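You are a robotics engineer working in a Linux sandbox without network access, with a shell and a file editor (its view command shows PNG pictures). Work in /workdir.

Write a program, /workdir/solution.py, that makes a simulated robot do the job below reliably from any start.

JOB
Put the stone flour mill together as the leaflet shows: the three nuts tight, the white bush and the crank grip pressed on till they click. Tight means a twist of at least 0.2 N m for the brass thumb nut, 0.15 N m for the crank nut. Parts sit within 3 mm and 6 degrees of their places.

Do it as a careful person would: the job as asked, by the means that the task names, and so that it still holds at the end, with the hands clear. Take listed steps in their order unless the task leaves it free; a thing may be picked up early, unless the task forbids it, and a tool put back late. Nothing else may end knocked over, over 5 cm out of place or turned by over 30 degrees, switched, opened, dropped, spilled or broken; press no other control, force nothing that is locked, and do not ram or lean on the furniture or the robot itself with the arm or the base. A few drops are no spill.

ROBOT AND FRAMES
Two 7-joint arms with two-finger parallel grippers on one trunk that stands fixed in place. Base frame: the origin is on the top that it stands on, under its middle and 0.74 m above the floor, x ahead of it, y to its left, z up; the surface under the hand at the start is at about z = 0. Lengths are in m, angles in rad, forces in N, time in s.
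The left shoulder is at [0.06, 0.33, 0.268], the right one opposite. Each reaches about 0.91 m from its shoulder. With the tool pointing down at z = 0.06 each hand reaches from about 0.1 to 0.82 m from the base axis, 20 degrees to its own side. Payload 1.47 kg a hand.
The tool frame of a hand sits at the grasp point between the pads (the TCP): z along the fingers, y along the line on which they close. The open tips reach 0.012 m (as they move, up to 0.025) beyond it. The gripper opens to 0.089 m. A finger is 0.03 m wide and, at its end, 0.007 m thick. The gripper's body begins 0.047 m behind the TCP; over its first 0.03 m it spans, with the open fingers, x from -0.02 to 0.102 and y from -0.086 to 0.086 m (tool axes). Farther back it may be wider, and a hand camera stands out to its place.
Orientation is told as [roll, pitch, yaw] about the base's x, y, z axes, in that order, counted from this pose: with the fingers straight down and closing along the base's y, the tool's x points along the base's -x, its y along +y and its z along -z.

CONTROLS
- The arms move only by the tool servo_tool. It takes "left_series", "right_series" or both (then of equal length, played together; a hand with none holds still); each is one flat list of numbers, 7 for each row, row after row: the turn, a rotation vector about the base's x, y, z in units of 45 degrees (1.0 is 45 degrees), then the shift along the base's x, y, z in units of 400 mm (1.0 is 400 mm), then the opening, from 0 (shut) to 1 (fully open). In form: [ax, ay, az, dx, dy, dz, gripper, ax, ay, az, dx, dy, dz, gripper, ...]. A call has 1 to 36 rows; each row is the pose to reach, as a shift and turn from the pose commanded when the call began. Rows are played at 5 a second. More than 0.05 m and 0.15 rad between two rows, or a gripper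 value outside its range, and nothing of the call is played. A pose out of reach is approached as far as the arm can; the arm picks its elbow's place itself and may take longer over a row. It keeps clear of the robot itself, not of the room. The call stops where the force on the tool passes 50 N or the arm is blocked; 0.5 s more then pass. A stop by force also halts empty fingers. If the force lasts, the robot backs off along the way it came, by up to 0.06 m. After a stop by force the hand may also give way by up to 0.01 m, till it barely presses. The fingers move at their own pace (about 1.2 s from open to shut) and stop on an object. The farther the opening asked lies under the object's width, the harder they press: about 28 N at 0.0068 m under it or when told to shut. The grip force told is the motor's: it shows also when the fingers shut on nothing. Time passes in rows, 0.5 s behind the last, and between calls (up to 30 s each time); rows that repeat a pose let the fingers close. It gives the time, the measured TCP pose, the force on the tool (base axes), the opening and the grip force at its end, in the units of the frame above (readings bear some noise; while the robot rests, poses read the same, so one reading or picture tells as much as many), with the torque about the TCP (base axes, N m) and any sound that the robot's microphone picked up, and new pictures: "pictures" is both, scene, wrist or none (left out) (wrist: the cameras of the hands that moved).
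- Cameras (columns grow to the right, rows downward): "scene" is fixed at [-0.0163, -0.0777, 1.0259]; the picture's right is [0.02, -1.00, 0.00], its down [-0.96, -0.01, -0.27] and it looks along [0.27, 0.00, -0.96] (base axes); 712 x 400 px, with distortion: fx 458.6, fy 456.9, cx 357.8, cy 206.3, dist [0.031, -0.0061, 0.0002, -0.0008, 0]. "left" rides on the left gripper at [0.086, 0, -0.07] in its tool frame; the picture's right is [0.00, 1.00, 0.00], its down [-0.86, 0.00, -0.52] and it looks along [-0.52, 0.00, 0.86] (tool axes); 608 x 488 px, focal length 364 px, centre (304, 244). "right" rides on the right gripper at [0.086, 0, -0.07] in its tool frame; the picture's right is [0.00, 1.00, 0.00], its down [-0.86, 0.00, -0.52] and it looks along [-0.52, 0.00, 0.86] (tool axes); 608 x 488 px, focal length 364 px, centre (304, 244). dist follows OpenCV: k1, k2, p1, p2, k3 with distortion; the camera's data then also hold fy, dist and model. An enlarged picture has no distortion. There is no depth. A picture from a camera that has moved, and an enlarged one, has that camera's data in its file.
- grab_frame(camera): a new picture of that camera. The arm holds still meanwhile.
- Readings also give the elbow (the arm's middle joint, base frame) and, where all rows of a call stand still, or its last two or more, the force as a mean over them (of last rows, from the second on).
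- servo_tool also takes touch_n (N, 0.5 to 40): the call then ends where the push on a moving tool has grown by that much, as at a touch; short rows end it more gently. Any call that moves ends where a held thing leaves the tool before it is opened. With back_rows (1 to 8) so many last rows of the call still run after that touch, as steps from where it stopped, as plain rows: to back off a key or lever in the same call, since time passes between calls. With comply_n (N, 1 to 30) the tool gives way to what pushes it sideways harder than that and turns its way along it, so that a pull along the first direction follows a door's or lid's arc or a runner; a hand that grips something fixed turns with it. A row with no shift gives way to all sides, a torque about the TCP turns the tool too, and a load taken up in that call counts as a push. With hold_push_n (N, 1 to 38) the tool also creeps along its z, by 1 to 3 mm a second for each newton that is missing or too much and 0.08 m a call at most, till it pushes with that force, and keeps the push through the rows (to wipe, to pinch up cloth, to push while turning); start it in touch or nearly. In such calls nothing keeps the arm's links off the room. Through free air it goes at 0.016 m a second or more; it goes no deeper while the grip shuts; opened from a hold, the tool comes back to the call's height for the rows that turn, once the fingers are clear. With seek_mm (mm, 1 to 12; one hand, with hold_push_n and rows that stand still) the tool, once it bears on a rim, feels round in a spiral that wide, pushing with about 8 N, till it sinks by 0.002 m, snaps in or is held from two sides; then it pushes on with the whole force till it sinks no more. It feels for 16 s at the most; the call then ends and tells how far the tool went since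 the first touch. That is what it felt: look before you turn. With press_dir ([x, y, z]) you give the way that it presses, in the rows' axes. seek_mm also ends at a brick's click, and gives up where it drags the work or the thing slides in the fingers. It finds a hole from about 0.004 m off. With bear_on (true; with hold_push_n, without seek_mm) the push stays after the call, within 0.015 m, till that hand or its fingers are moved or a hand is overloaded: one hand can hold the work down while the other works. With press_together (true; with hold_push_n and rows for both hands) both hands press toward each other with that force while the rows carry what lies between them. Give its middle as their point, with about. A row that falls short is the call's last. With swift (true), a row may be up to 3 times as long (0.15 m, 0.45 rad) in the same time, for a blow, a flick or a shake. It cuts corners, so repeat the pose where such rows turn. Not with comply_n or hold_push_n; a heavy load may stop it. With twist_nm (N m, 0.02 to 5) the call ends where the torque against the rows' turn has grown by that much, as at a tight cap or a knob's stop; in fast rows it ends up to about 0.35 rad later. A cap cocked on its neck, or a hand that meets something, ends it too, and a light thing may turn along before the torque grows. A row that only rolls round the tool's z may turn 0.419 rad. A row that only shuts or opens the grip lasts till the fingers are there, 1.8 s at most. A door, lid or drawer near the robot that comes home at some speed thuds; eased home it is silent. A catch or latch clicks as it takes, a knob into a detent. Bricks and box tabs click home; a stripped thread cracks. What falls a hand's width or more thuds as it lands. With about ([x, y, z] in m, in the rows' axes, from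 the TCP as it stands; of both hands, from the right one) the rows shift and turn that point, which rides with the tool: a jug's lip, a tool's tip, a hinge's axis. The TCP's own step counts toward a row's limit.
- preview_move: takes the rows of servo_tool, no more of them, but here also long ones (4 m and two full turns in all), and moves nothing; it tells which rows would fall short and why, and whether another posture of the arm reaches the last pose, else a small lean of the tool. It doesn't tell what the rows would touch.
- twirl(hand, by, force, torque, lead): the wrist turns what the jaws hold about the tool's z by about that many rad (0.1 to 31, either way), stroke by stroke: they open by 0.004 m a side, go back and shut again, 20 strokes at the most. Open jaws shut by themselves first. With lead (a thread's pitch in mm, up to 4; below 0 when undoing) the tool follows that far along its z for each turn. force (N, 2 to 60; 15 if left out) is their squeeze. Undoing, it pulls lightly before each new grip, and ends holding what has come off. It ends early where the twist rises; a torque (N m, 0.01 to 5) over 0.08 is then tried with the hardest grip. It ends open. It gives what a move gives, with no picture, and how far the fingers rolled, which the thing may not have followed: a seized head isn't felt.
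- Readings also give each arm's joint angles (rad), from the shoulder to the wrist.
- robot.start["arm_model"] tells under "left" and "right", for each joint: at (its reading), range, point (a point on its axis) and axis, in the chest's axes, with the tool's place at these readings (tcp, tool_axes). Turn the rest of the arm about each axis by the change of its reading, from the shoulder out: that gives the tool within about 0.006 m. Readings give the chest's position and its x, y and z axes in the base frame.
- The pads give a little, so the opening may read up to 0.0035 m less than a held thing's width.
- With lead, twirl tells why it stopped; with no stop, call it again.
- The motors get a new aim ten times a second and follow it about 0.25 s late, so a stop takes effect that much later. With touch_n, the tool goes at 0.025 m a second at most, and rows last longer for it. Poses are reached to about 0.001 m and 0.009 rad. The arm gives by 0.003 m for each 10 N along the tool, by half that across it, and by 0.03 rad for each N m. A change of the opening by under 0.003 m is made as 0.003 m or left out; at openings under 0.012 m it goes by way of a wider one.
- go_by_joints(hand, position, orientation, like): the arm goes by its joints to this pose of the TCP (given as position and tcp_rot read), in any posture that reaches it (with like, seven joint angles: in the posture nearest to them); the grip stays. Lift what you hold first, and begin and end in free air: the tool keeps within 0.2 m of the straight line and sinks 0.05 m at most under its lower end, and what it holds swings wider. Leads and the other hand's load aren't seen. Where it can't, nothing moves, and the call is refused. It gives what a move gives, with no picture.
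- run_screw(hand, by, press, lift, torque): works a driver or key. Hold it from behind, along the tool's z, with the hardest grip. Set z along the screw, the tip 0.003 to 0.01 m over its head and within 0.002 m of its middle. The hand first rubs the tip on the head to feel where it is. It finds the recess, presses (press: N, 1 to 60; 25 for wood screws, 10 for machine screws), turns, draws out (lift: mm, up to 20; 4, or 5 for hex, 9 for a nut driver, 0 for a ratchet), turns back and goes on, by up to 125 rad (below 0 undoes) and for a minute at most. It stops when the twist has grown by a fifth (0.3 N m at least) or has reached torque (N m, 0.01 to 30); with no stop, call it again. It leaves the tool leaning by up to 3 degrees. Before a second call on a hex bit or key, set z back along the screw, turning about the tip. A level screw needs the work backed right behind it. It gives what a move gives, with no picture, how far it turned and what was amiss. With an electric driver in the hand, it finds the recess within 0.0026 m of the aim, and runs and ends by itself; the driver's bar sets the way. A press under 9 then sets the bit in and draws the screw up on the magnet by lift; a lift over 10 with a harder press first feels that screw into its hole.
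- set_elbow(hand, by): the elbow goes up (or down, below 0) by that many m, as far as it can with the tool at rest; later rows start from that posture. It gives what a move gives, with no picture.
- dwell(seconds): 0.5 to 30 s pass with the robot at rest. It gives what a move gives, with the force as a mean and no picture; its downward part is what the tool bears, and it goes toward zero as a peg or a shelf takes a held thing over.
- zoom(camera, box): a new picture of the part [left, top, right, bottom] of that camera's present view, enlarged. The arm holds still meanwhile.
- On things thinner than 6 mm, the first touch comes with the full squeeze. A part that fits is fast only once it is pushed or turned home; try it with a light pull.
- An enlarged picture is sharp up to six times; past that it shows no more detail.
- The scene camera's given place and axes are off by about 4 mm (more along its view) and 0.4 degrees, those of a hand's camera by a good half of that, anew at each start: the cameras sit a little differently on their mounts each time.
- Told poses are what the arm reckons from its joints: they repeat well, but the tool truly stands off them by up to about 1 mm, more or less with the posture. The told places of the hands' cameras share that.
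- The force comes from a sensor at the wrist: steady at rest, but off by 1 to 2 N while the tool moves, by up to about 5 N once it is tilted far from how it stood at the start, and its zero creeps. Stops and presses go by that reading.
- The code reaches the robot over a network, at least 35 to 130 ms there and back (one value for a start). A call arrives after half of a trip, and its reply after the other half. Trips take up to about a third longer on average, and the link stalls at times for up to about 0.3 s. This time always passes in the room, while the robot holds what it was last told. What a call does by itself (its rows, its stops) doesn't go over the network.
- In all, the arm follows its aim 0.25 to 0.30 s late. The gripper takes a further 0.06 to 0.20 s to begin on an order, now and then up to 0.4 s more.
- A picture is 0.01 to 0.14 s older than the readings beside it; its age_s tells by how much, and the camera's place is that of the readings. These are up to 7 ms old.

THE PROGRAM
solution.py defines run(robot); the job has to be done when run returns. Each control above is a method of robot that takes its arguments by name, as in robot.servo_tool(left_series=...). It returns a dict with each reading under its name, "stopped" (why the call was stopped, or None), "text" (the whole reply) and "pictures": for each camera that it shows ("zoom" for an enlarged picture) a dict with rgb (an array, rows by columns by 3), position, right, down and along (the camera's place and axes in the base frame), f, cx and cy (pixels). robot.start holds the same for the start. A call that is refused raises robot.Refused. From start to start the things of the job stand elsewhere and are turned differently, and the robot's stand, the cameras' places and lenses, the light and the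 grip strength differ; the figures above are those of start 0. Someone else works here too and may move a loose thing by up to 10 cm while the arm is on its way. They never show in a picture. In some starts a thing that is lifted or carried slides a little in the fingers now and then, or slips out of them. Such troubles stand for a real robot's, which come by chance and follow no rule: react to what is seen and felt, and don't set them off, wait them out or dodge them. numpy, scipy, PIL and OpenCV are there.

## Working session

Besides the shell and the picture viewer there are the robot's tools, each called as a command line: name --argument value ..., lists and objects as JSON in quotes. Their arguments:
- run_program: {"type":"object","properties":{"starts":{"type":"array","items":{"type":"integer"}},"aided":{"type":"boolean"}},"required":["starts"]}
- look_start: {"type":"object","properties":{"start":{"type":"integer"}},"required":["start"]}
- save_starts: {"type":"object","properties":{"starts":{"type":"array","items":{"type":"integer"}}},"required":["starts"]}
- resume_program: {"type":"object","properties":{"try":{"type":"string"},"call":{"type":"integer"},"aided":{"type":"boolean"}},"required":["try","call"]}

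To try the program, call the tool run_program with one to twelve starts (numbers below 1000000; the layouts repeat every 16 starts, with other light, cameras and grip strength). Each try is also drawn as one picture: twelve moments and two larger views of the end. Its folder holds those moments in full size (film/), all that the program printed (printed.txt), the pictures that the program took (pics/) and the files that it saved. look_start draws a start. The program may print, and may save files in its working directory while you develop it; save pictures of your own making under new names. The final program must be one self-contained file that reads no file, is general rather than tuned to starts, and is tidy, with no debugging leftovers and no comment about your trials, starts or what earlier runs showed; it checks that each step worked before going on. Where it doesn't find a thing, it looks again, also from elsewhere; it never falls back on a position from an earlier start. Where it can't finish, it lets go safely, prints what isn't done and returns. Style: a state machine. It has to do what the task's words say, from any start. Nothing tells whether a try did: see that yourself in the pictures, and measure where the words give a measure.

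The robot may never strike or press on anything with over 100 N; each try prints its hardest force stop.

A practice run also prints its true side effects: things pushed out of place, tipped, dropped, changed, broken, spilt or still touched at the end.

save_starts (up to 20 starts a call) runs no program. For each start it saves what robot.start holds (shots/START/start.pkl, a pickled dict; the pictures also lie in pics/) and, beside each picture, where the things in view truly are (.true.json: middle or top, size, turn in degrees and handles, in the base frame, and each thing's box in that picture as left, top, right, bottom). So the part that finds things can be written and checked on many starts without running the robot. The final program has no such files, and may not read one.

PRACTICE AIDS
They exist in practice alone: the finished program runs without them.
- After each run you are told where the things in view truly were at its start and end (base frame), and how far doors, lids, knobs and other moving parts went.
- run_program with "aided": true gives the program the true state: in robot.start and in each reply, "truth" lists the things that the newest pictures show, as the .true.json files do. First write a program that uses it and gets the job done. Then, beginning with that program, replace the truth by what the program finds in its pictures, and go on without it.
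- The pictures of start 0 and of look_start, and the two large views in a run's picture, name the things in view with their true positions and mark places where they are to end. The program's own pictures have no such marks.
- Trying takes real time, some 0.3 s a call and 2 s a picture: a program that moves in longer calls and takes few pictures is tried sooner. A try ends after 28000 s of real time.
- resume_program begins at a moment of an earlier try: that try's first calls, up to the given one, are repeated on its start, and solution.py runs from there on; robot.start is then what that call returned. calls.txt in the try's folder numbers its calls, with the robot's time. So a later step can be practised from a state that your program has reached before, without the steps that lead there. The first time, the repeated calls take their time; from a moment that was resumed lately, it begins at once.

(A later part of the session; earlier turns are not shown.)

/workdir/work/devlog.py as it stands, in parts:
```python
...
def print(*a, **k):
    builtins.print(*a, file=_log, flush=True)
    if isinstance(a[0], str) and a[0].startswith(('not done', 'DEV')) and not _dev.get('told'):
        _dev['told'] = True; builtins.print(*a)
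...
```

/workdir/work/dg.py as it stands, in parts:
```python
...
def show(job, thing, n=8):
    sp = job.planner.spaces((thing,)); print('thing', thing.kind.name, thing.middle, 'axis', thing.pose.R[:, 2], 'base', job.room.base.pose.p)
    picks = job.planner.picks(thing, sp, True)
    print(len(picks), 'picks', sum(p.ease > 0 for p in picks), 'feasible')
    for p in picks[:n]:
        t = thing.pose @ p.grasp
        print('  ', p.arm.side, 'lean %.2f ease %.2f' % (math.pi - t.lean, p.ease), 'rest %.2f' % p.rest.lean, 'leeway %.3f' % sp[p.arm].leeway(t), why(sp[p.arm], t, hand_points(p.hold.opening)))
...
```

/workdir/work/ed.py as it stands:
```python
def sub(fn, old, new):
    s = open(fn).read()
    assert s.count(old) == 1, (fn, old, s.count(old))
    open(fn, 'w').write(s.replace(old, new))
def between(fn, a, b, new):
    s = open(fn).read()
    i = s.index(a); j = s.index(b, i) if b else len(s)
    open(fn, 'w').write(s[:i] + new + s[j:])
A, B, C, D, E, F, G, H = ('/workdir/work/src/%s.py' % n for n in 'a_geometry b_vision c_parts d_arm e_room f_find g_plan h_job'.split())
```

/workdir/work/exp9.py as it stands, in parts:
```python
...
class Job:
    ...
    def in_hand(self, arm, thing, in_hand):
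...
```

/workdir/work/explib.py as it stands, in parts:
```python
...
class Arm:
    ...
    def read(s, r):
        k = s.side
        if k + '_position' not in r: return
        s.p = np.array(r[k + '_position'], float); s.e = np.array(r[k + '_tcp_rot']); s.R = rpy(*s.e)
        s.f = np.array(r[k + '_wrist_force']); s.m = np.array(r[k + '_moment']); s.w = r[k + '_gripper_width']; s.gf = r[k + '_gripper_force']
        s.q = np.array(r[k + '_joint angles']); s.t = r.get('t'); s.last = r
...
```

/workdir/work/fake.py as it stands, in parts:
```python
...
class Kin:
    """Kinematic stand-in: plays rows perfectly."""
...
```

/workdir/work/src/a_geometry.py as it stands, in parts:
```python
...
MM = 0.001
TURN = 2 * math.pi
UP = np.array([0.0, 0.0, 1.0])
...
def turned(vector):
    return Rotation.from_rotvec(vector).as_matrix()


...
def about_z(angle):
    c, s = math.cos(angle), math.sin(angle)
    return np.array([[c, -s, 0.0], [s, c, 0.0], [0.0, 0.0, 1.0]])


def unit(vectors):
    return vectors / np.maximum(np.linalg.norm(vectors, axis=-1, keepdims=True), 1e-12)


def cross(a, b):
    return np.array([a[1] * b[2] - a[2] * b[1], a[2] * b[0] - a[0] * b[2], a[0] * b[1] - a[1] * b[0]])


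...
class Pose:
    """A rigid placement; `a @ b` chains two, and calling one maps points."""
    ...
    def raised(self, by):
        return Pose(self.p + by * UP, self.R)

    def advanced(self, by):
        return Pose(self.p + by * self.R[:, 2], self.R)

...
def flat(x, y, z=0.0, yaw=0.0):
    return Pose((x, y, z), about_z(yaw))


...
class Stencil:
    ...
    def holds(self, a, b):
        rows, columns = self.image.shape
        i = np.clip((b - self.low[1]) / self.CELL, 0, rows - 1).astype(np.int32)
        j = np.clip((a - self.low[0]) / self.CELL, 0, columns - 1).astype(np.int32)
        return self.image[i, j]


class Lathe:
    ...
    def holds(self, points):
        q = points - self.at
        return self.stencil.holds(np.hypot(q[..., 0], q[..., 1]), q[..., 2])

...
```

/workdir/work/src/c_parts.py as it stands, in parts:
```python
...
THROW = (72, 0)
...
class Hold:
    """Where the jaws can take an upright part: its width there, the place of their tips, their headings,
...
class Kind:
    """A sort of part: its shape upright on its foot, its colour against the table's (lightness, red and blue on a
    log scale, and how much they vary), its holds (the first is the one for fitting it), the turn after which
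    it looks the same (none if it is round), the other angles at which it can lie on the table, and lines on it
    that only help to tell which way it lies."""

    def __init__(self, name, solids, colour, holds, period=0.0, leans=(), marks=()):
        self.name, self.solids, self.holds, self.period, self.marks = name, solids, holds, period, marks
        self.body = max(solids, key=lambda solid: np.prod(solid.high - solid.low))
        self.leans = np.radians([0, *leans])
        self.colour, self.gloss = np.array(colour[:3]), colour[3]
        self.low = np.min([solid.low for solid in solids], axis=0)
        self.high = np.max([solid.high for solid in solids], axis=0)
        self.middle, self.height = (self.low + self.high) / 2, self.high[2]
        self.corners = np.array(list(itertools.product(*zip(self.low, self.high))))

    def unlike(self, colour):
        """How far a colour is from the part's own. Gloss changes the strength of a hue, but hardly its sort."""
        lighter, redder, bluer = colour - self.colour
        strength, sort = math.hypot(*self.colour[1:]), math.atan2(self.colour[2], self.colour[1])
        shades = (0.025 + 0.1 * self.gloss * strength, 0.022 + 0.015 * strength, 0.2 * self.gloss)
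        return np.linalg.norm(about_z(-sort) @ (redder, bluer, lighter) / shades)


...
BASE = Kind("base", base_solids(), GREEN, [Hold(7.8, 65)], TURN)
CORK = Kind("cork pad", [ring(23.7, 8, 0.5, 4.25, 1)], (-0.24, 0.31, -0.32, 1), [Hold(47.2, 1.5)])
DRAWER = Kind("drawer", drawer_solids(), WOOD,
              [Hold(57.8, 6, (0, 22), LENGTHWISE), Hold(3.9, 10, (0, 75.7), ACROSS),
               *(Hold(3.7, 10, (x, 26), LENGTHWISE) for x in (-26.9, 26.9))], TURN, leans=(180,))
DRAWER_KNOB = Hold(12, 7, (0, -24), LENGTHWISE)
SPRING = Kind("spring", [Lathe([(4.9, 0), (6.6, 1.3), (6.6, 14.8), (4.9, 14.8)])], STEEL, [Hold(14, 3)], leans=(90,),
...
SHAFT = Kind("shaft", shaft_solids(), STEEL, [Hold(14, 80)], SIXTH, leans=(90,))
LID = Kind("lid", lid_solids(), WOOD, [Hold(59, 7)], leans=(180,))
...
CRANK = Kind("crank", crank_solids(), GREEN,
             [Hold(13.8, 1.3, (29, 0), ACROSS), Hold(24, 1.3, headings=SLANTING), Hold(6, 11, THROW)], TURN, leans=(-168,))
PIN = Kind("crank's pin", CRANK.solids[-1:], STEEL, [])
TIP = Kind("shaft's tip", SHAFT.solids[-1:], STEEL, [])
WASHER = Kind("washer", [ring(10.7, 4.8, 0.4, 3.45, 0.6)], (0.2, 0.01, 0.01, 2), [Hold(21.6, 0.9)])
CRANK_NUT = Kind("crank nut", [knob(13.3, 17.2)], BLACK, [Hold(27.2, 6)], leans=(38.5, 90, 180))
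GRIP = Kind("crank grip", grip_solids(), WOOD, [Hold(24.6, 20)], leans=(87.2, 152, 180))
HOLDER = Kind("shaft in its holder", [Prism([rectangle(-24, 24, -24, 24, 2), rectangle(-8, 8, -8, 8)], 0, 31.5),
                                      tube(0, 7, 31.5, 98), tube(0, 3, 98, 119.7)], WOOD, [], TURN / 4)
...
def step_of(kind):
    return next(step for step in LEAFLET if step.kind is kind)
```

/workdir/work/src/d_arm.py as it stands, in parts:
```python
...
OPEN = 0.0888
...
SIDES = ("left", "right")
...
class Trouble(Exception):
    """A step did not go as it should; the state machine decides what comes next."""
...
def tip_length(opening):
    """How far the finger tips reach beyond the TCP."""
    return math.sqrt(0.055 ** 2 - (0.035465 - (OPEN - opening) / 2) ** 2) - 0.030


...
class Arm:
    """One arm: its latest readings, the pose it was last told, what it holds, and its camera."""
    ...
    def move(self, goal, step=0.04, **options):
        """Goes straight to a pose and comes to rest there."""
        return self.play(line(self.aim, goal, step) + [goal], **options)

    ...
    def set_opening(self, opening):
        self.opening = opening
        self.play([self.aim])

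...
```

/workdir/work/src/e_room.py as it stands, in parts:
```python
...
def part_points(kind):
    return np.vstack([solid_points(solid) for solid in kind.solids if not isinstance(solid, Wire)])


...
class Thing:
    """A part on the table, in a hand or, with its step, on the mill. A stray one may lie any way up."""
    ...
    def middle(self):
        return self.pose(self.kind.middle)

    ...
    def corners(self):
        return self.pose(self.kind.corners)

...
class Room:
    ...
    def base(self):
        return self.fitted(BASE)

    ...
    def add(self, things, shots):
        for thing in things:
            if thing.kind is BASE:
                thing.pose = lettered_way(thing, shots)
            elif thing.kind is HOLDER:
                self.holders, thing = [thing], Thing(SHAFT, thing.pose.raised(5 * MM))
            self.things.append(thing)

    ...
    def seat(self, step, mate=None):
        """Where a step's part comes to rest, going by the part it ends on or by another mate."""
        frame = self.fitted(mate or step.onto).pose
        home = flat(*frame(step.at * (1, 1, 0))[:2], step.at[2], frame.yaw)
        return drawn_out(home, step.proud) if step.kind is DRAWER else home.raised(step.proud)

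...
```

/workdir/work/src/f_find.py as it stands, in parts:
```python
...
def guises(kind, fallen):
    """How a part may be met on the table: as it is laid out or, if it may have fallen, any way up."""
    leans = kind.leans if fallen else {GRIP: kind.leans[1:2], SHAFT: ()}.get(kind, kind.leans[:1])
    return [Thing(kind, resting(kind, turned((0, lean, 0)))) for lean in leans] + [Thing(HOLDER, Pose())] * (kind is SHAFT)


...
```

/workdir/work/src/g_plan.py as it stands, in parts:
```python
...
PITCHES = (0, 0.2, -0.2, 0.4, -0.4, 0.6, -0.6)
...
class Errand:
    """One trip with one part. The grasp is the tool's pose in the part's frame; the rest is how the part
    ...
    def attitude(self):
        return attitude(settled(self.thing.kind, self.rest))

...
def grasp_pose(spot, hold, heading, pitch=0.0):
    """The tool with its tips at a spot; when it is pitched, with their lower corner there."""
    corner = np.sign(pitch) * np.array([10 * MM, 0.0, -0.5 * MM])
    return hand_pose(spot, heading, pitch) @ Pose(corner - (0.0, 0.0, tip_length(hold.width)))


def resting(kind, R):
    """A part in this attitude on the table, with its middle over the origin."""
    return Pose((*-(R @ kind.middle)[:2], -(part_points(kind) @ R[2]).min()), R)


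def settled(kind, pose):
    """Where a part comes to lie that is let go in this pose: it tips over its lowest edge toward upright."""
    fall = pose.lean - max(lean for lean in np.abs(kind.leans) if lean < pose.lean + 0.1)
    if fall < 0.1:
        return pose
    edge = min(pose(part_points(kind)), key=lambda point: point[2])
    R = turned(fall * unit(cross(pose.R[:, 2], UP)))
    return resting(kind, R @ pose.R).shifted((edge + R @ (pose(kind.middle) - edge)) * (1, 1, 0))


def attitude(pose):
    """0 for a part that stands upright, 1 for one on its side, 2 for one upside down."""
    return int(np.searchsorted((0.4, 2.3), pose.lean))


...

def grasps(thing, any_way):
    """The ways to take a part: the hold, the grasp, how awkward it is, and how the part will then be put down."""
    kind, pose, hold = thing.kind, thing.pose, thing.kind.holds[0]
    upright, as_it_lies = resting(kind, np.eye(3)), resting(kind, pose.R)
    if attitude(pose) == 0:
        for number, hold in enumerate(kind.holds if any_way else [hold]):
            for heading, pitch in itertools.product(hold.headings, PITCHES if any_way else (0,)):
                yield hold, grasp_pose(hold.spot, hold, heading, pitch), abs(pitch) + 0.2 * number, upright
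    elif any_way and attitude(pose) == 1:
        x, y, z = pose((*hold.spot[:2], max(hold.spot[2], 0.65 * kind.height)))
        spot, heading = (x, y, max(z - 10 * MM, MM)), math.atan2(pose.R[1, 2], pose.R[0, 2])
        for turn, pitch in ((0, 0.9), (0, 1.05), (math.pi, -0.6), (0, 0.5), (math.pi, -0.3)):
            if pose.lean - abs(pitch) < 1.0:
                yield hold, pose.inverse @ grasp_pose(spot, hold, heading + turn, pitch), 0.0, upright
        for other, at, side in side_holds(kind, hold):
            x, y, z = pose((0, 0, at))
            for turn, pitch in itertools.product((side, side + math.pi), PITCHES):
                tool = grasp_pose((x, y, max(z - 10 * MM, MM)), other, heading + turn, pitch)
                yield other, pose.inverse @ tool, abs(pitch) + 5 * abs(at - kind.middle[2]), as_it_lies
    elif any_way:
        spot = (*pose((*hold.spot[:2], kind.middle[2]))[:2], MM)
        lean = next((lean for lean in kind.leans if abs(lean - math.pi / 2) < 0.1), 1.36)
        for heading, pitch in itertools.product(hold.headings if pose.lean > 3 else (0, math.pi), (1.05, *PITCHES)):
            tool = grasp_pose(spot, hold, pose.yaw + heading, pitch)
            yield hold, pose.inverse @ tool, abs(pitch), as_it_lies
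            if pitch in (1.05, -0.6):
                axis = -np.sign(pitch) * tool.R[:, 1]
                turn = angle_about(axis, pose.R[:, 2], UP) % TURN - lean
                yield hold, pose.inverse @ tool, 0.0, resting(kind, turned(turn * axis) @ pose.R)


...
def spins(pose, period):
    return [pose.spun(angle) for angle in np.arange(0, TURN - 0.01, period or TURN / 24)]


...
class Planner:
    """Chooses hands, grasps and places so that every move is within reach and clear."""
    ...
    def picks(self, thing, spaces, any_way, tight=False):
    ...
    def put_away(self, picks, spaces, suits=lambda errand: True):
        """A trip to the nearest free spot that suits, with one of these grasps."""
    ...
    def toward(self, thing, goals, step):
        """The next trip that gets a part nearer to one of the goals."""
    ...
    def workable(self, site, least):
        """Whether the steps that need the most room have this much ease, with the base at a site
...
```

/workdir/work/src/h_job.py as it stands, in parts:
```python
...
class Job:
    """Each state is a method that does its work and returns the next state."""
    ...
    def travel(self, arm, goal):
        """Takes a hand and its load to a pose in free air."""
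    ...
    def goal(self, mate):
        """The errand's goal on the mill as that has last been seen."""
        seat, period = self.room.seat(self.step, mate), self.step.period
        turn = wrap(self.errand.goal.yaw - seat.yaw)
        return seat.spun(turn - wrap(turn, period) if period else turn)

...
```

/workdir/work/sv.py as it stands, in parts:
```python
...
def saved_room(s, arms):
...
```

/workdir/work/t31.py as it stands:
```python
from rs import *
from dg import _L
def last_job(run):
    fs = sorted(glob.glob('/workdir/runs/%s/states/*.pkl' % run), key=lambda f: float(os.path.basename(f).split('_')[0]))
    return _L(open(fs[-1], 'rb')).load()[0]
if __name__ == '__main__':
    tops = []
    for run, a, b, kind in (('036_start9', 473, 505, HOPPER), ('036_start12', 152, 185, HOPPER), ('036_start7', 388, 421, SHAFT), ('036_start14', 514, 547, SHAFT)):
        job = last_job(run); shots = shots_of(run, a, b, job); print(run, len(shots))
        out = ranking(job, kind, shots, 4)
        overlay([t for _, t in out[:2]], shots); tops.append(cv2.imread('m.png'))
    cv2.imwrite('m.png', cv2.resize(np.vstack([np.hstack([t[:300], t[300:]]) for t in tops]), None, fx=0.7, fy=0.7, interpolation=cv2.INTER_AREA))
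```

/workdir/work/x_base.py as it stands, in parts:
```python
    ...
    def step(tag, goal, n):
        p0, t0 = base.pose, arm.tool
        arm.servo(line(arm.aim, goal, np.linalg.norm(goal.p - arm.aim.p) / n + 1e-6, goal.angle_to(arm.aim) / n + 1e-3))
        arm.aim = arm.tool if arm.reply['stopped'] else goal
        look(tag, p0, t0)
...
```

```bash
cd /workdir/work; grep -l "RESULT" *.py; grep -h "## RESULT \(crank\|drawer\|lid\|cork\|washer\|bridge\)" ../runs/036*/log.txt | sed 's/  */ /g' | cut -c1-120; cat $(grep -l "RESULT" *.py | head -1)
```

```text
exp15.py
 ## RESULT lid ok setbacks 2 rounds 2
 ## RESULT crank nut ok setbacks 2 rounds 4
 ## RESULT crank WORN
 ## RESULT crank nut ok setbacks 4 rounds 26
 ## RESULT lid ok setbacks 3 rounds 5
 ## RESULT crank nut ok setbacks 2 rounds 5
 ## RESULT lid ok setbacks 3 rounds 3
 ## RESULT crank nut ok setbacks 2 rounds 10
 ## RESULT drawer NO WAY
 ## RESULT crank nut ok setbacks 2 rounds 2
 ## RESULT crank ok setbacks 2 rounds 4
# ---- experiment: throw parts down any way up, and let the job set them upright again
_LIMIT, _SURVEYS = 2700, 30
_TRUE = {'flour drawer': DRAWER, 'cork pad': CORK, 'bed stone': BED, 'stone spring': SPRING, 'runner stone': RUNNER, 'stone casing': CASING, 'mill pillar': PILLAR, 'mill bridge': BRIDGE,
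         'grain hopper': HOPPER, 'hopper lid': LID, 'drive shaft': SHAFT, 'mill crank': CRANK, 'crank washer': WASHER, 'brass thumb nut': NUT, 'shaft bush': BUSH, 'crank nut': CRANK_NUT, 'crank grip': GRIP}
class Spy(Counted):
    def __getattr__(self, name):
        call = Counted.__getattr__(self, name)
        def spied(**kw):
            reply = call(**kw); truth = reply.get('truth')
            if truth and name == 'zoom': _dev['truth'] = truth['things'] if isinstance(truth, dict) else truth
            return reply
        return spied
_counted_print = print
def print(*a, **k):
    if not (a and a[0] == '    !! call' and "'truth'" in a[-1][:10]): _counted_print(*a, **k)
def _tell(thing, tag):
    mine = [t for t in _dev.get('truth', []) if _TRUE.get(t['name'].rstrip(' 12')) is thing.kind]
    t = min(mine, key=lambda t: apart(t['centre'], thing.middle), default=None)
    print('  ##', tag, thing.kind.name, 'mine', thing.middle / MM, 'lean %.0f' % math.degrees(thing.pose.lean), '| true', t and (t['centre'], t['tilt'], t.get('foot_top_z')))
class Throw(Job):
    def __init__(self, robot, plan):
        super().__init__(robot); self.plan, self.target, self.throwing, self.rng = plan, None, False, np.random.default_rng(int(os.getcwd().split('start')[-1]))
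    def choose(self):
        checkpoint(self)
        while True:
            if self.target is None:
                if not self.plan or time.time() - _T0 > _LIMIT - 300: return None
                self.target, self.turn = self.plan.pop(0); self.step = step_of(self.target); self.throwing = True
                self.setbacks.clear(); self.rounds.clear()
            things = sorted((t for t in self.room.loose if t.kind is self.target), key=lambda t: (-t.stray, -attitude(t.pose)))
            self.rounds[self.step] += 1
            if not things or self.worn_out:
                print('  ## RESULT', self.target.name, 'LOST' if not things else 'WORN')
                if not things: return None
                self.target = None; continue
            thing = things[0]
            if self.throwing:
                spaces = self.planner.spaces((thing,)); picks = []
                for p in self.planner.picks(thing, spaces, self.target is not SHAFT):
                    tool = thing.pose @ p.grasp; pitch = math.asin(tool.R[2, 0])
                    if p.ease > 0.2 and p.hold is thing.kind.holds[0] and (abs(pitch) > 0.5) == (self.turn > 0.95):
                        way = -1 if pitch > 0.1 else 1
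                        R = turned(way * self.turn * tool.R[:, 1]) @ thing.pose.R
                        picks.append(Errand(thing, p.arm, p.hold, p.grasp, resting(thing.kind, R).raised(0.03), p.ease, p.merit))
                self.errand = picks and self.planner.put_away([p for arm in self.arms for p in [p for p in picks if p.arm is arm][:2]], spaces)
                if not self.errand: print('  ## no throw', self.target.name); self.target = None; continue
            else:
                self.errand = e = self.planner.toward(thing, spins(self.room.seat(self.step, BASE), self.step.period), self.step)
                if not e: print('  ## RESULT', self.target.name, 'NO WAY'); self.target = None; continue
                print('  errand', e.thing.kind.name, e.arm.side, e.thing.middle / MM, 'lean %.0f > %.0f' % (math.degrees(e.thing.pose.lean), math.degrees(e.rest.lean)), 'SEAT' if e.step else e.goal.p / MM, 'ease %.2f' % e.ease, 'w %.1f' % (e.hold.width / MM))
            return State.LOCATE
    def locate(self):
        thing = self.errand.thing; lean = thing.pose.lean
        nxt = super().locate()
        if not self.throwing: _tell(thing, 'locate (was %.0f)' % math.degrees(lean))
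        if nxt is State.GRASP and self.errand.step:
            print('  ## RESULT', self.target.name, 'ok setbacks', self.setbacks[self.step], 'rounds', self.rounds[self.step]); self.target = None
            return State.CHOOSE
        return nxt
    def set_down(self):
        if not self.throwing:
            thing = self.errand.thing; nxt = super().set_down(); _tell(thing, 'set down'); return nxt
        arm = self.errand.arm; self.throwing = False
        self.travel(arm, self.errand.goal @ arm.in_hand.inverse)
        arm.set_opening(OPEN); arm.move(arm.aim.raised(0.06)); arm.set_opening(0.0)
        raise Trouble('thrown')
def run(robot):
    robot = Spy(robot); job = restored(robot)
    if job: return job.run(State.CHOOSE)
    s = int(os.getcwd().split('start')[-1]) % 16; i = [0, 1, 2, 4, 5, 7, 8, 9, 10, 12, 13, 14].index(s)
    first = [(NUT, 1.6), (CRANK_NUT, 1.6), (BUSH, 1.6), (LID, 1.7), (NUT, 0.8), (HOPPER, 0.9), (CRANK_NUT, 0.9), (BUSH, 0.9), (PILLAR, 0.7), (HOPPER, 1.7), (SPRING, 0.9), (RUNNER, 1.6)]
    later = [(SHAFT, 0.5), (CRANK, 1.7), (CASING, 1.4), (BED, 1.6), (DRAWER, 1.7), (SHAFT, 0.9)]
    plan = [first[(i + 5 * k) % 12] for k in range(4)]; plan.insert(2, later[i % 6]); plan.append(first[(i + 20) % 12])
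    seen = set(); plan = [p for p in plan if not (p[0] in seen or seen.add(p[0]))]
    Throw(robot, plan).run()
```

```bash
cd /workdir/work; f=$(grep -l "RESULT crank WORN" ../runs/036*/log.txt); echo $f; grep -B70 "RESULT crank WORN" $f | grep -vE '^(\[call|LOCATE|CHECK|CHOOSE|    thing|    cpu|SEARCH|RECOVER)' | sed 's/  */ /g' | cut -c1-170 | tail -22;  f=$(grep -l "RESULT drawer NO" ../runs/036*/log.txt); echo $f; grep -B22 "RESULT drawer NO" $f | grep -vE '^(\[call|LOCATE|CHECK|CHOOSE|    thing [^d]|    cpu|SEARCH|RECOVER)' | sed 's/  */ /g' | cut -c1-170 | tail; sed -n '/^class Pose/,/^def flat/p' src/a_geometry.py
```

```text
../runs/036_start1/log.txt
crank: could not pick it up: something is in the fingers' way
 errand crank left [423.62 246.75 5.02] lean 168 > 168 [415.82 283.5 10.21] ease 1.16 w 13.8
 fit 073 crank d [0.49 1.37 0. ] turn [ 0. -0. -0.1] share 0.82 n 237
 fit 074 crank d [-2.43 -8.75 -0. ] turn [-0. 0. -0.] share 0.35 n 211
 ## locate (was 168) crank mine [424.12 248.12 5.02] lean 168 | true ([0.424, 0.248, 0.005], 167, [-0.018, 0.028])
GRASP [call 281 t 469 real 618]
 fit 075 crank d [ 0.26 -0.12 -0. ] turn [-0. -0. 0.1] share 0.84 n 190
 fit 076 crank d [ 0.03 0.08 -0.04] turn [ 0. 0. -0.2] share 0.86 n 189
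 width 14.0 F [-1.2 0.3 -0.8] grip 27.4 off [ 0.09 -0.17 0.14]
SET_DOWN [call 285 t 476 real 623]
 fit 077 crank d [-0.05 0.03 0.07] turn [ 0. -0. 0.] share 0.86 n 189
 fit 078 crank d [ 0.38 -0.64 0. ] turn [0. 0. 0.1] share 0.84 n 236
 ## set down crank mine [424.38 247.36 5.02] lean 168 | true ([0.424, 0.247, 0.005], 167, [-0.018, 0.028])
 errand crank left [424.38 247.36 5.02] lean 168 > 78 [ 187.09 -195.58 78.85] ease 0.38 w 13.8
 fit 079 crank d [ 0.05 -5.42 0. ] turn [ -0. -0. -78.1] share 0.41 n 278
 fit 080 crank d [-0.47 -0.76 0. ] turn [ 0. 0. 102.] share 0.79 n 232
 fit 081 crank d [0.21 0.08 0. ] turn [0. 0. 0.4] share 0.82 n 232
 fit 082 crank d [-0.94 5.85 -0. ] turn [ 0. -0. 3.9] share 0.36 n 273
 ## locate (was 168) crank mine [424.12 246.68 5.02] lean 168 | true ([0.424, 0.247, 0.005], 167, [-0.018, 0.028])
GRASP [call 296 t 489 real 643]
crank: could not pick it up: something is in the fingers' way
 ## RESULT crank WORN
../runs/036_start5/log.txt
 thing drawer [ 224.7 -193.66 16.3 ] yaw -60 lean 0.00
 ## RESULT drawer NO WAY
class Pose:
    """A rigid placement; `a @ b` chains two, and calling one maps points."""

    def __init__(self, p=(0.0, 0.0, 0.0), R=None):
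        self.p = np.array(p, float)
        self.R = np.eye(3) if R is None else np.array(R, float)

    def __matmul__(self, other):
        return Pose(self(other.p), self.R @ other.R)

    def __call__(self, points):
        return np.asarray(points) @ self.R.T + self.p

    @property
    def inverse(self):
        return Pose(-self.R.T @ self.p, self.R.T)

    @property
    def yaw(self):
        """The heading, taken from the y axis."""
        return math.atan2(-self.R[0, 1], self.R[1, 1])

    @property
    def lean(self):
        """The angle between the z axis and straight up."""
        return math.acos(np.clip(self.R[2, 2], -1, 1))

    def shifted(self, by):
        return Pose(self.p + by, self.R)

    def raised(self, by):
        return Pose(self.p + by * UP, self.R)

    def advanced(self, by):
        return Pose(self.p + by * self.R[:, 2], self.R)

    def angle_to(self, other):
        return math.acos(min(max((np.sum(self.R * other.R) - 1) / 2, -1), 1))

    def spun(self, angle, around=None):
        """Turned about the vertical through a point (its own origin if none is given)."""
        around = self.p if around is None else around
        return Pose(around + about_z(angle) @ (self.p - around), about_z(angle) @ self.R)


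def flat(x, y, z=0.0, yaw=0.0):
```

```bash
cd /workdir/work; grep -n "leans" src/*.py | cut -c1-60 | wc -l; cat > e3.py <<'EOF'
from ed import *
sub(C, '''    it looks the same (none if it is round), the other angles at which it can lie on the table, and lines on it
    that only help to tell which way it lies."""

    def __init__(self, name, solids, colour, holds, period=0.0, leans=(), marks=()):
''', '''    it looks the same (none if it is round), the other angles at which it can lie on the table and, if it is
    oblong, the way it has then tipped, and lines on it that only help to tell which way it lies."""

    def __init__(self, name, solids, colour, holds, period=0.0, leans=(), tipped=(), marks=()):
''')
sub(C, '''        self.leans = np.radians([0, *leans])
''', '''        self.leans, self.oblong = np.radians([0, *leans]), bool(tipped)
        self.attitudes = [turned(lean * about_z(way)[:, 1])
                          for lean, way in itertools.zip_longest(self.leans, np.radians([0, *tipped]), fillvalue=0)]
''')
sub(C, "[Hold(47.2, 1.5)])", "[Hold(47.2, 1.5)], leans=(90,))")
sub(C, "[Hold(21.6, 0.9)])", "[Hold(21.6, 0.9)], leans=(90,))")
sub(C, "for x in (-26.9, 26.9))], TURN, leans=(180,))", "for x in (-26.9, 26.9))], TURN,\n              leans=(90, 90, 176), tipped=(3.7, 176.3, 90))")
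sub(C, "Hold(6, 11, THROW)], TURN, leans=(-168,))", "Hold(6, 11, THROW)], TURN,\n             leans=(90, 90, 109, 109, 167), tipped=(87.7, -87.7, 87.7, -87.7, 180))")
sub(F, '''    leans = kind.leans if fallen else {GRIP: kind.leans[1:2], SHAFT: ()}.get(kind, kind.leans[:1])
    return [Thing(kind, resting(kind, turned((0, lean, 0)))) for lean in leans] + [Thing(HOLDER, Pose())] * (kind is SHAFT)
''', '''    ways = kind.attitudes if fallen else {GRIP: kind.attitudes[1:2], SHAFT: []}.get(kind, kind.attitudes[:1])
    return [Thing(kind, resting(kind, R)) for R in ways] + [Thing(HOLDER, Pose())] * (kind is SHAFT)
''')
sub(G, "for lean in np.abs(kind.leans) if", "for lean in kind.leans if")
sub(G, '''def grasps(thing, any_way):
''', '''def rolling_grasps(thing):
    """An oblong part that has fallen over is taken across its length, and let go rolled so far that it falls
    from its back on its side, or from its side on its foot."""
    kind, pose, usual = thing.kind, thing.pose, thing.kind.holds[0]
    length, sizes = pose.R @ about_z(usual.headings[0])[:, 0], [usual.width, kind.body.high[2]]
    down, (width, depth), rolls = pose.R[:, 2], sizes, (-0.75, 0.75)
    if attitude(pose) == 1:
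        down, (depth, width) = unit(cross(length, down)) * np.sign(cross(down, length)[2]), sizes
        rolls = [math.copysign(pose.lean - 0.87, cross(pose.R[:, 2], UP) @ length)]
    hold, spot = Hold(width / MM, 0, slack=12), pose((*usual.spot[:2], sizes[1] / 2))
    spot += (min(depth / 2 + 3 * MM, 0.015) - depth / 2 - tip_length(width)) * down
    for x, roll in itertools.product((length, -length), rolls):
        tool = Pose(spot, np.column_stack([x, cross(down, x), down]))
        yield hold, pose.inverse @ tool, 0.0, resting(kind, turned(roll * length) @ pose.R)
        yield hold, pose.inverse @ tool, 0.0, resting(kind, pose.R)


def grasps(thing, any_way):
''')
sub(G, '''    elif any_way and attitude(pose) == 1:
''', '''    elif any_way and kind.oblong and (attitude(pose) == 1 or kind is CRANK):
        yield from rolling_grasps(thing)
    elif any_way and attitude(pose) == 1:
''')
sub(G, '''        lean = next((lean for lean in kind.leans if abs(lean - math.pi / 2) < 0.1), 1.36)
''', '''        lean = next((lean for lean in kind.leans if abs(lean - math.pi / 2) < 0.1 and not kind.oblong), 1.36)
''')
sub(G, "hold.headings if pose.lean > 3 else (0, math.pi)", "hold.headings if pose.lean > 2.9 else (0, math.pi)")
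EOF
python3 e3.py; cat > t76.py <<'E'
from fake import *
import sys, time
rng = np.random.default_rng(1)
for kind in (CRANK, DRAWER, GRIP, WASHER, CORK, LID):
  for gi, guise in enumerate(guises(kind, True)[1:]):
    out = []
    for s in (0, 2, 9, 14):
        rb = Kin(s); arms = [Arm(rb, side) for side in SIDES]; room = saved_room(s, arms); planner = Planner(room); step = step_of(kind)
        thing = next(t for t in room.things if t.kind is kind)
        low = np.sort(np.unique((guise.pose(part_points(kind))[:, 2] / MM).round(1)))[:3]
        thing.pose = flat(*thing.middle[:2], 0, rng.uniform(0, TURN)) @ guise.pose; seq = []
        for _ in range(7):
            e = planner.toward(thing, spins(room.seat(step, BASE), step.period), step)
            if not e: seq.append('NO'); break
            if e.step: seq.append('ok'); break
            e.thing.pose = settled(e.thing.kind, e.goal); seq.append('%.0f' % math.degrees(e.goal.lean) if e.thing is thing else 'x')
        out.append('>'.join(seq))
    print(kind.name, '%.0f' % math.degrees(guise.pose.lean), low, out, flush=True)
E
time python3 t76.py
```

```text
20
crank 90 [0.  0.2 0.6] ['50>ok', '50>ok', '50>ok', '90>NO']
crank 90 [0.  0.1 0.9] ['50>ok', '50>ok', '50>ok', '90>NO']
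crank 109 [0.  0.2 0.4] ['50>ok', '50>ok', '109>x>x>x>x>x>x', '109>50>ok']
crank 109 [0.  0.1 0.2] ['50>ok', '50>ok', '109>x>50>ok', '109>NO']
crank 167 [0.  0.1 0.6] ['135>53>ok', '135>53>ok', '135>53>ok', '167>NO']
drawer 90 [0.  0.4 0.8] ['90>NO', '50>ok', '50>x>ok', '50>x>ok']
drawer 90 [0.  0.1 0.2] ['NO', '50>ok', '50>x>ok', '50>x>ok']
drawer 176 [0.  0.1 0.2] ['78>x>x>ok', '78>ok', '176>78>x>ok', '78>x>ok']
crank grip 87 [0.  0.2 0.9] ['0>ok', '87>0>ok', '0>ok', '0>ok']
crank grip 152 [0.  0.2 0.4] ['87>0>ok', '152>87>0>ok', '152>87>0>ok', '152>87>0>ok']
crank grip 180 [0.  2.5 9.5] ['87>0>ok', '87>0>ok', '87>0>ok', '87>0>ok']
washer 90 [0.  0.4 0.8] ['0>ok', '90>0>ok', '90>0>ok', '90>0>ok']
cork pad 90 [0.  0.5 1.8] ['0>ok', '90>0>ok', '0>ok', '0>ok']
lid 180 [0.  0.8 0.9] ['78>ok', '78>ok', '78>ok', '78>ok']
real	1m25.624s
user	1m24.297s
sys	0m1.314s
```

```bash
cd /workdir/work; cat > t77.py <<'E'
from dg import *
rng = np.random.default_rng(1)
for s, kind, gi in ((14, CRANK, 1), (9, CRANK, 3), (0, DRAWER, 2)):
  for rep in range(3):
    guise = guises(kind, True)[gi]
    rb = Kin(s); arms = [Arm(rb, side) for side in SIDES]; room = saved_room(s, arms); planner = Planner(room); step = step_of(kind)
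    thing = next(t for t in room.things if t.kind is kind)
    thing.pose = flat(*thing.middle[:2], 0, rng.uniform(0, TURN)) @ guise.pose; seq = []
    print('layout', s, 'base', room.base.pose.p)
    for _ in range(4):
        e = planner.toward(thing, spins(room.seat(step, BASE), step.period), step)
        if not e:
            class J: pass
            j = J(); j.planner, j.room = planner, room; show(j, thing, 6); break
        if e.step: print('  ok'); break
        print('  ', e.thing.kind.name, e.arm.side, e.thing.middle, '>', e.goal.p, 'lean %.0f ease %.2f' % (math.degrees(e.goal.lean), e.ease))
        e.thing.pose = settled(e.thing.kind, e.goal)
E
python3 t77.py 2>&1 | cut -c1-200
```

```text
layout 14 base [ 0.349 -0.089 -0.   ]
   crank right [ 0.156 -0.398  0.01 ] > [ 0.19  -0.424  0.012] lean 90 ease 1.00
thing crank [ 0.156 -0.438  0.01 ] axis [ 0.034 -0.999  0.   ] base [ 0.349 -0.089 -0.   ]
8 picks 0 feasible
   left lean 0.04 ease -1.41 rest 0.87 leeway -0.017 links(pt [ 0.14 -0.31  0.28] col [ 0.06 -0.33] top 0.34)=-3.76 hand(pt [ 92. -17. -72.] col [ 0.07 -0.46] top 0.63)=-3.58
   left lean 0.04 ease -1.41 rest 1.57 leeway -0.017 links(pt [ 0.14 -0.31  0.28] col [ 0.06 -0.33] top 0.34)=-3.76 hand(pt [ 92. -17. -72.] col [ 0.07 -0.46] top 0.63)=-3.58
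   left lean 0.04 ease -1.41 rest 0.87 leeway -0.017 links(pt [ 0.14 -0.31  0.28] col [ 0.06 -0.33] top 0.34)=-3.76 hand(pt [ -56.   25. -118.] col [ 0.07 -0.46] top 0.63)=-1.91
   left lean 0.04 ease -1.41 rest 1.57 leeway -0.017 links(pt [ 0.14 -0.31  0.28] col [ 0.06 -0.33] top 0.34)=-3.76 hand(pt [ -56.   25. -118.] col [ 0.07 -0.46] top 0.63)=-1.91
   right lean 0.04 ease -3.18 rest 0.87 leeway 0.622 q4=-3.18 q4^=-1.69
   right lean 0.04 ease -3.18 rest 1.57 leeway 0.622 q4=-3.18 q4^=-1.69
layout 14 base [ 0.349 -0.089 -0.   ]
   crank right [ 0.156 -0.398  0.01 ] > [ 0.129 -0.426  0.012] lean 90 ease 1.00
thing crank [ 0.166 -0.426  0.01 ] axis [0.344 0.939 0.   ] base [ 0.349 -0.089 -0.   ]
8 picks 0 feasible
   left lean 0.04 ease -1.64 rest 0.87 leeway -0.012 links(pt [ 0.15 -0.31  0.28] col [ 0.06 -0.33] top 0.34)=-2.67 reach^=-1.64
   left lean 0.04 ease -1.64 rest 1.57 leeway -0.012 links(pt [ 0.15 -0.31  0.28] col [ 0.06 -0.33] top 0.34)=-2.67 reach^=-1.64
   left lean 0.04 ease -1.64 rest 0.87 leeway -0.031 hand(pt [103.   6. -62.] col [ 0.06 -0.39] top 0.63)=-4.52 links(pt [ 0.15 -0.31  0.28] col [ 0.06 -0.33] top 0.34)=-2.67
   left lean 0.04 ease -1.64 rest 1.57 leeway -0.031 hand(pt [103.   6. -62.] col [ 0.06 -0.39] top 0.63)=-4.52 links(pt [ 0.15 -0.31  0.28] col [ 0.06 -0.33] top 0.34)=-2.67
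   right lean 0.04 ease -2.25 rest 0.87 leeway 0.627 q4=-2.25 q4^=-1.12
   right lean 0.04 ease -2.25 rest 1.57 leeway 0.627 q4=-2.25 q4^=-1.12
layout 14 base [ 0.349 -0.089 -0.   ]
thing crank [ 0.156 -0.398  0.01 ] axis [-0.762  0.648  0.   ] base [ 0.349 -0.089 -0.   ]
8 picks 0 feasible
   left lean 0.04 ease -1.45 rest 0.87 leeway -0.033 links(pt [ 0.15 -0.31  0.28] col [ 0.06 -0.33] top 0.34)=-2.45 hand(pt [ -38.  -50. -100.] col [ 0.06 -0.39] top 0.63)=-1.74
   left lean 0.04 ease -1.45 rest 1.57 leeway -0.033 links(pt [ 0.15 -0.31  0.28] col [ 0.06 -0.33] top 0.34)=-2.45 hand(pt [ -38.  -50. -100.] col [ 0.06 -0.39] top 0.63)=-1.74
   left lean 0.04 ease -1.45 rest 0.87 leeway -0.033 hand(pt [103.  17. -62.] col [ 0.07 -0.46] top 0.63)=-3.38 links(pt [ 0.15 -0.31  0.28] col [ 0.06 -0.33] top 0.34)=-2.45
   left lean 0.04 ease -1.45 rest 1.57 leeway -0.033 hand(pt [103.  17. -62.] col [ 0.07 -0.46] top 0.63)=-3.38 links(pt [ 0.15 -0.31  0.28] col [ 0.06 -0.33] top 0.34)=-2.45
   right lean 0.04 ease -3.96 rest 0.87 leeway 0.578 q4=-3.96 q4^=-1.79
   right lean 0.04 ease -3.96 rest 1.57 leeway 0.578 q4=-3.96 q4^=-1.79
layout 9 base [0.284 0.124 0.   ]
   crank right [ 0.453 -0.068  0.008] > [ 0.461 -0.027  0.01 ] lean 50 ease 1.14
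  ok
layout 9 base [0.284 0.124 0.   ]
   crank left [ 0.453 -0.068  0.008] > [ 0.404 -0.059  0.01 ] lean 50 ease 0.96
  ok
layout 9 base [0.284 0.124 0.   ]
   crank left [ 0.453 -0.068  0.008] > [ 0.405 -0.047  0.01 ] lean 50 ease 0.68
  ok
layout 0 base [0.313 0.021 0.   ]
   drawer right [ 0.188 -0.286  0.032] > [ 0.166 -0.281  0.033] lean 90 ease 1.00
   drawer left [ 0.182 -0.256  0.032] > [ 0.198 -0.319  0.033] lean 90 ease 1.00
thing drawer [ 0.214 -0.294  0.032] axis [-0.411  0.912  0.   ] base [0.313 0.021 0.   ]
8 picks 0 feasible
   left lean 0.06 ease -0.73 rest 0.87 leeway -0.002 wristr=-0.27 wristr^=-0.27
   left lean 0.06 ease -0.73 rest 1.57 leeway -0.002 wristr=-0.27 wristr^=-0.27
   right lean 0.06 ease -0.89 rest 0.87 leeway 0.499 q4=-0.89 wristr=-0.27
   right lean 0.06 ease -0.89 rest 1.57 leeway 0.499 q4=-0.89 wristr=-0.27
   right lean 0.06 ease -0.89 rest 0.87 leeway 0.499 q4=-0.89 hand(pt [103.  17. -62.] col [ 0.06 -0.33] top 0.34)=-0.85
   right lean 0.06 ease -0.89 rest 1.57 leeway 0.499 q4=-0.89 hand(pt [103.  17. -62.] col [ 0.06 -0.33] top 0.34)=-0.85
layout 0 base [0.313 0.021 0.   ]
   drawer left [ 0.188 -0.286  0.032] > [ 0.209 -0.29   0.033] lean 90 ease 1.00
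thing drawer [ 0.208 -0.32   0.032] axis [ 0.805 -0.593  0.   ] base [0.313 0.021 0.   ]
8 picks 0 feasible
   left lean 0.06 ease -1.37 rest 0.87 leeway -0.021 wristr=-1.21 wristr^=-1.21
   left lean 0.06 ease -1.37 rest 1.57 leeway -0.021 wristr=-1.21 wristr^=-1.21
   left lean 0.06 ease -1.37 rest 0.87 leeway -0.021 wristr=-1.21 wristr^=-1.21
   left lean 0.06 ease -1.37 rest 1.57 leeway -0.021 wristr=-1.21 wristr^=-1.21
   right lean 0.06 ease -2.27 rest 0.87 leeway 0.522 q4=-2.27 wristr=-1.21
   right lean 0.06 ease -2.27 rest 1.57 leeway 0.522 q4=-2.27 wristr=-1.21
layout 0 base [0.313 0.021 0.   ]
thing drawer [ 0.188 -0.286  0.032] axis [0.97  0.245 0.   ] base [0.313 0.021 0.   ]
8 picks 0 feasible
   left lean 0.06 ease -1.71 rest 0.87 leeway -0.031 wristr=-1.32 wristr^=-1.32
   left lean 0.06 ease -1.71 rest 1.57 leeway -0.031 wristr=-1.32 wristr^=-1.32
   left lean 0.06 ease -1.71 rest 0.87 leeway -0.031 wristr=-1.32 wristr^=-1.32
   left lean 0.06 ease -1.71 rest 1.57 leeway -0.031 wristr=-1.32 wristr^=-1.32
   right lean 0.06 ease -2.34 rest 0.87 leeway 0.487 q4=-2.34 wristr=-1.32
   right lean 0.06 ease -2.34 rest 1.57 leeway 0.487 q4=-2.34 wristr=-1.32
```

```bash
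cd /workdir/work; cat > e4.py <<'EOF'
from ed import *
between(G, "    length, sizes = pose.R @ about_z(usual", "def grasps(thing, any_way):", '''    length, middle = pose.R @ about_z(usual.headings[0])[:, 0], pose((*usual.spot[:2], kind.body.high[2] / 2))
    up, width, depth, rolls = -pose.R[:, 2], usual.width, kind.body.high[2], (-0.75, 0.75)
    if attitude(pose) == 1:
        way = np.sign(cross(pose.R[:, 2], UP) @ length)
        up, width, depth, rolls = way * cross(length, pose.R[:, 2]), depth, width, [way * (pose.lean - 0.87)]
    hold = Hold(width / MM, 0, slack=12)
    frame = Pose(middle + max(-3 * MM, depth / 2 - 0.015) * up, np.column_stack([length, cross(up, length), up]))
    for heading, pitch, roll in itertools.product((0, math.pi), PITCHES, (*rolls, 0.0)):
        tool = frame @ grasp_pose((0, 0, 0), hold, heading, pitch)
        yield hold, pose.inverse @ tool, abs(pitch), resting(kind, turned(roll * length) @ pose.R)


''')
EOF
python3 e4.py; sed -i 's/for kind in (CRANK, DRAWER, GRIP, WASHER, CORK, LID)/for kind in (CRANK, DRAWER)/; s/for s in (0, 2, 9, 14)/for s in (0, 1, 2, 4, 9, 14)/' t76.py; time python3 t76.py
```

```text
crank 90 [0.  0.2 0.6] ['50>ok', '50>ok', '50>ok', '50>ok', '50>ok', '50>ok']
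crank 90 [0.  0.1 0.9] ['50>ok', '50>ok', '50>ok', '50>ok', '50>ok', '50>ok']
crank 109 [0.  0.2 0.4] ['50>ok', '50>ok', '50>ok', '50>ok', '50>ok', '50>ok']
crank 109 [0.  0.1 0.2] ['50>ok', '50>ok', '50>ok', '50>ok', '50>ok', '50>ok']
crank 167 [0.  0.1 0.6] ['135>53>ok', '135>53>ok', '135>53>ok', '135>53>ok', '135>53>ok', '135>53>ok']
drawer 90 [0.  0.4 0.8] ['50>x>x>ok', '50>x>ok', '50>ok', '50>ok', '50>x>ok', '50>x>ok']
drawer 90 [0.  0.1 0.2] ['50>x>x>ok', '90>NO', '50>ok', '50>ok', '50>x>ok', '50>x>ok']
drawer 176 [0.  0.1 0.2] ['78>x>x>ok', '78>x>ok', '78>ok', '78>ok', '176>78>x>ok', '78>x>ok']
real	0m25.270s
user	0m24.656s
sys	0m0.716s
```

```bash
cd /workdir/work; cat > inject3.py <<'E'
# ---- development harness: parts laid down the wrong way up on purpose
_SURVEYS, _LIMIT = 18, 6000
_errand_for, _set_down = Planner.errand_for, Job.set_down
def _throws(seed):
    plan = {CRANK: [(2, 1.57), (2, 1.9), (0, 2.0)][seed % 3]}
    plan.update([(DRAWER, (1, 1.57)), (GRIP, (0, 1.15)), (DRAWER, (0, 2.0)), (WASHER, (0, 1.57))][seed % 4:][:1])
    if seed % 6 == 1: plan[CORK] = (0, 1.57)
    return plan
def _throw(self, thing, number, angle):
    spaces = self.spaces((thing,)); picks = []
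    for p in self.picks(thing, spaces, True):
        tool = thing.pose @ p.grasp; pitch = math.asin(tool.R[2, 0])
        along = abs(tool.R[:, 1] @ thing.pose.R[:, 0]) > 0.99
        if p.ease > 0.1 and p.hold is thing.kind.holds[number] and abs(pitch) > 0.5 and (number != 2 or along):
            R = turned((-1 if pitch > 0.1 else 1) * angle * tool.R[:, 1]) @ thing.pose.R
            if thing.kind is GRIP and R[2, 2] > 0: continue
            picks.append((p, R))
    for h in (0.001, 0.01, 0.025):
        few = [Errand(thing, p.arm, p.hold, p.grasp, resting(thing.kind, R).raised(h), p.ease, p.merit) for arm in self.room.arms for p, R in [q for q in picks if q[0].arm is arm][:4]]
        e = few and self.put_away(few, spaces)
        if e: e.throw = True; return e
def _throwing_errand_for(self, step):
    seed = int(os.getcwd().split('start')[-1]); done = self.__dict__.setdefault('thrown', set()); plan = _throws(seed)
    if step.kind in plan and step.kind.name not in done and self.workable(self.room.base.pose, 0.1) and not self.site:
        e = _throw(self, next(t for t in self.room.loose if t.kind is step.kind), *plan[step.kind])
        if e: return e
    return _errand_for(self, step)
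def _throwing_set_down(self):
    e = self.errand
    if not e.__dict__.get('throw'): return _set_down(self)
    arm = e.arm; self.planner.thrown.add(e.thing.kind.name); e.throw = False
    self.travel(arm, e.goal.raised(0.03) @ arm.in_hand.inverse); arm.move(e.goal @ arm.in_hand.inverse, 4 * MM, touch_n=4)
    print('    LAID', e.thing.kind.name, e.thing.middle / MM, 'lean %.0f' % math.degrees(e.thing.pose.lean))
    arm.set_opening(min(arm.width + 0.024, OPEN)); arm.move(arm.aim.advanced(-0.03).raised(0.01), 0.01); arm.move(arm.aim.raised(0.05)); arm.gripped = 1.0
    raise Trouble('laid wrong on purpose')
Planner.errand_for, Job.set_down = _throwing_errand_for, _throwing_set_down
E
cat > t78.py <<'E'
from fake import *
import os
src = open('inject3.py').read().replace("_set_down = Planner.errand_for, Job.set_down", "_set_down = Planner.errand_for, None").replace("Planner.errand_for, Job.set_down = _throwing_errand_for, _throwing_set_down", "")
exec(src)
for seed in range(128, 140):
    s = seed % 16; rb = Kin(s); arms = [Arm(rb, side) for side in SIDES]; room = saved_room(s, arms); planner = Planner(room); out = []
    for kind, (n, a) in _throws(seed).items():
        e = _throw(planner, next(t for t in room.loose if t.kind is kind), n, a)
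        out.append((kind.name, n, a, e and (round(math.degrees(e.goal.lean)), round(1000 * e.thing.kind.corners.__class__.min(e.goal(part_points(kind))[:, 2])))))
    print(seed, out, flush=True)
E
time python3 t78.py
```

```text
128 [('crank', 0, 2.0, (115, 1)), ('drawer', 1, 1.57, (90, 1))]
129 [('crank', 2, 1.57, (90, 1)), ('crank grip', 0, 1.15, None)]
130 [('crank', 2, 1.9, None), ('drawer', 0, 2.0, (115, 1))]
131 [('crank', 0, 2.0, None), ('washer', 0, 1.57, (90, 1))]
132 [('crank', 2, 1.57, None), ('drawer', 1, 1.57, (90, 1))]
133 [('crank', 2, 1.9, None), ('crank grip', 0, 1.15, (153, 1)), ('cork pad', 0, 1.57, (90, 1))]
134 [('crank', 0, 2.0, None), ('drawer', 0, 2.0, (115, 1))]
135 [('crank', 2, 1.57, (90, 1)), ('washer', 0, 1.57, (90, 1))]
136 [('crank', 2, 1.9, None), ('drawer', 1, 1.57, (90, 1))]
137 [('crank', 0, 2.0, (115, 25)), ('crank grip', 0, 1.15, (153, 1))]
138 [('crank', 2, 1.57, (90, 1)), ('drawer', 0, 2.0, (115, 1))]
139 [('crank', 2, 1.9, None), ('washer', 0, 1.57, (90, 1)), ('cork pad', 0, 1.57, (90, 1))]
real	1m59.094s
user	1m55.948s
sys	0m1.718s
```

```bash
cd /workdir/work; cat t61.py | head -40; cat t49.py | head -40
```

```text
from zv import *
from t31 import last_job
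def zooms(run):
    return [int(l.split()[0]) for l in open('/workdir/runs/%s/calls.txt' % run) if l.strip().endswith('zoom')]
def locates(run, name):
    """(call of the first zoom in LOCATE, arm side, place)"""
    lines = open('/workdir/runs/%s/log.txt' % run).read().split('\n'); zs = zooms(run); out = []
    for i, l in enumerate(lines):
        m = re.match(r'  errand (.*) (left|right) from \[(.*?)\]', l)
        if m and m.group(1) == name and lines[i + 1].startswith('LOCATE') or m and m.group(1) == name and lines[i + 2].startswith('LOCATE'):
            l2 = lines[i + 1] if lines[i + 1].startswith('LOCATE') else lines[i + 2]
            c = int(re.search(r'call (\d+)', l2).group(1)); z = next((z for z in zs if z > c), None)
            if z and z < c + 12: out.append((z, m.group(2), np.array(m.group(3).split(), float) * MM))
    return out
coil = lambda r=6.62, zs=np.arange(2.4, 14, 2.35): [Wire(level(arc(r), z)) for z in zs]
def guise_fits(solids, kind, view, at):
    out = []
    for guise in (g for g in guises(kind, True) if g.kind is kind):
        turns = [(0, 0, yaw) for yaw in np.arange(0, guise.period or 0.01, 2 * MM / extent(kind.solids)[1])]
        freedom = Freedom((10 * MM, 10 * MM, 0), (5 * MM, 5 * MM, 0, 0, 0, 0.1 * bool(guise.period)), turns)
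        fit = fit_model(solids, guise.pose.shifted(at * (1, 1, 0)), [view], freedom)
        out.append(fit)
    return out
def keen(solids, pose, view):
    pts, px, nm = contour(solids, pose, view, 0.4 * MM)
    e = Edges(view.rgb, float(np.clip(0.15 * MM / view.grain(pose.p), 0.8, 2)))
    offs = np.linspace(-0.3, 0.3, 5) * MM / view.grain(pose.p); P = px[:, None] + offs[:, None] * nm[:, None]
    a, b = (e.across(P, n[:, None]) for n in (nm, nm[:, ::-1] * (1, -1)))
    a, b = (a ** 2).sum(1), (b ** 2).sum(1)
    return np.mean((a - 3 * b) / (a + 3 * b + 5))
if __name__ == '__main__':
    ims = []
    for run in ('039_start104', '039_start107', '039_start109', '039_start110', '039_start111', '039_start115'):
        job = last_job(run)
        for z, side, at in locates(run, 'spring'):
            view, tool = zoom_view(run, z, job.arms[SIDES.index(side)], 0.03); row = []
            for solids in (SPRING.solids, SPRING.solids + coil()):
                fits = guise_fits(solids, SPRING, view, at)
                row.append(' '.join('%.2f/%3d/%5.2f' % (f.share, f.count, keen(solids, f.pose, view)) for f in fits))
            print(len(ims), run[-3:], z, ' | '.join(row))
"""per insertion: tool-frame offsets at each stop"""
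from zv import *
import sys
name = sys.argv[1]
for run in sorted(os.path.basename(p) for pat in sys.argv[2:] for p in glob.glob('/workdir/runs/%s_start*' % pat) if os.path.isdir(p)):
    J = None; L = open('/workdir/runs/%s/log.txt' % run).read().split('\n'); kind = None
    for i, l in enumerate(L):
        m = re.match(r'  errand (.*) (left|right) from', l)
        if m: kind, side = m.groups()
        if l.startswith('INSERT') and kind == name:
            call = int(re.search(r'call (\d+)', l).group(1)); J = J or jobs(run); job = job_at(J, call); arm = job.arms[SIDES.index(side)]
            tool = zoom_view(run, call, arm)[1]; out = [re.sub(r'\s+', ' ', L[i - 1][4:])] if 'twice' in L[i - 1] else []
            for x in L[i + 1:i + 14]:
                if x[:1].isupper(): break
                if x.startswith('    --'):
                    d = np.array(x.split('[')[1].split(']')[0].split(), float); F = np.array(x.split('[')[2].split(']')[0].split(), float)
                    out.append('(%.1f %.1f z%.1f%s)' % (*(tool.R.T @ (d * (1, 1, 0)))[:2], d[2], ' S' * ('SEEK' in x)))
                elif 'stuck' in x or 'could not' in x: out.append('STUCK')
            out_ = unit((tool.p - arm.shoulder) * (1, 1, 0)) @ tool.R
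            print(run[9:], side[0], 'out(%.1f %.1f)' % tuple(out_[:2]), *out)
```

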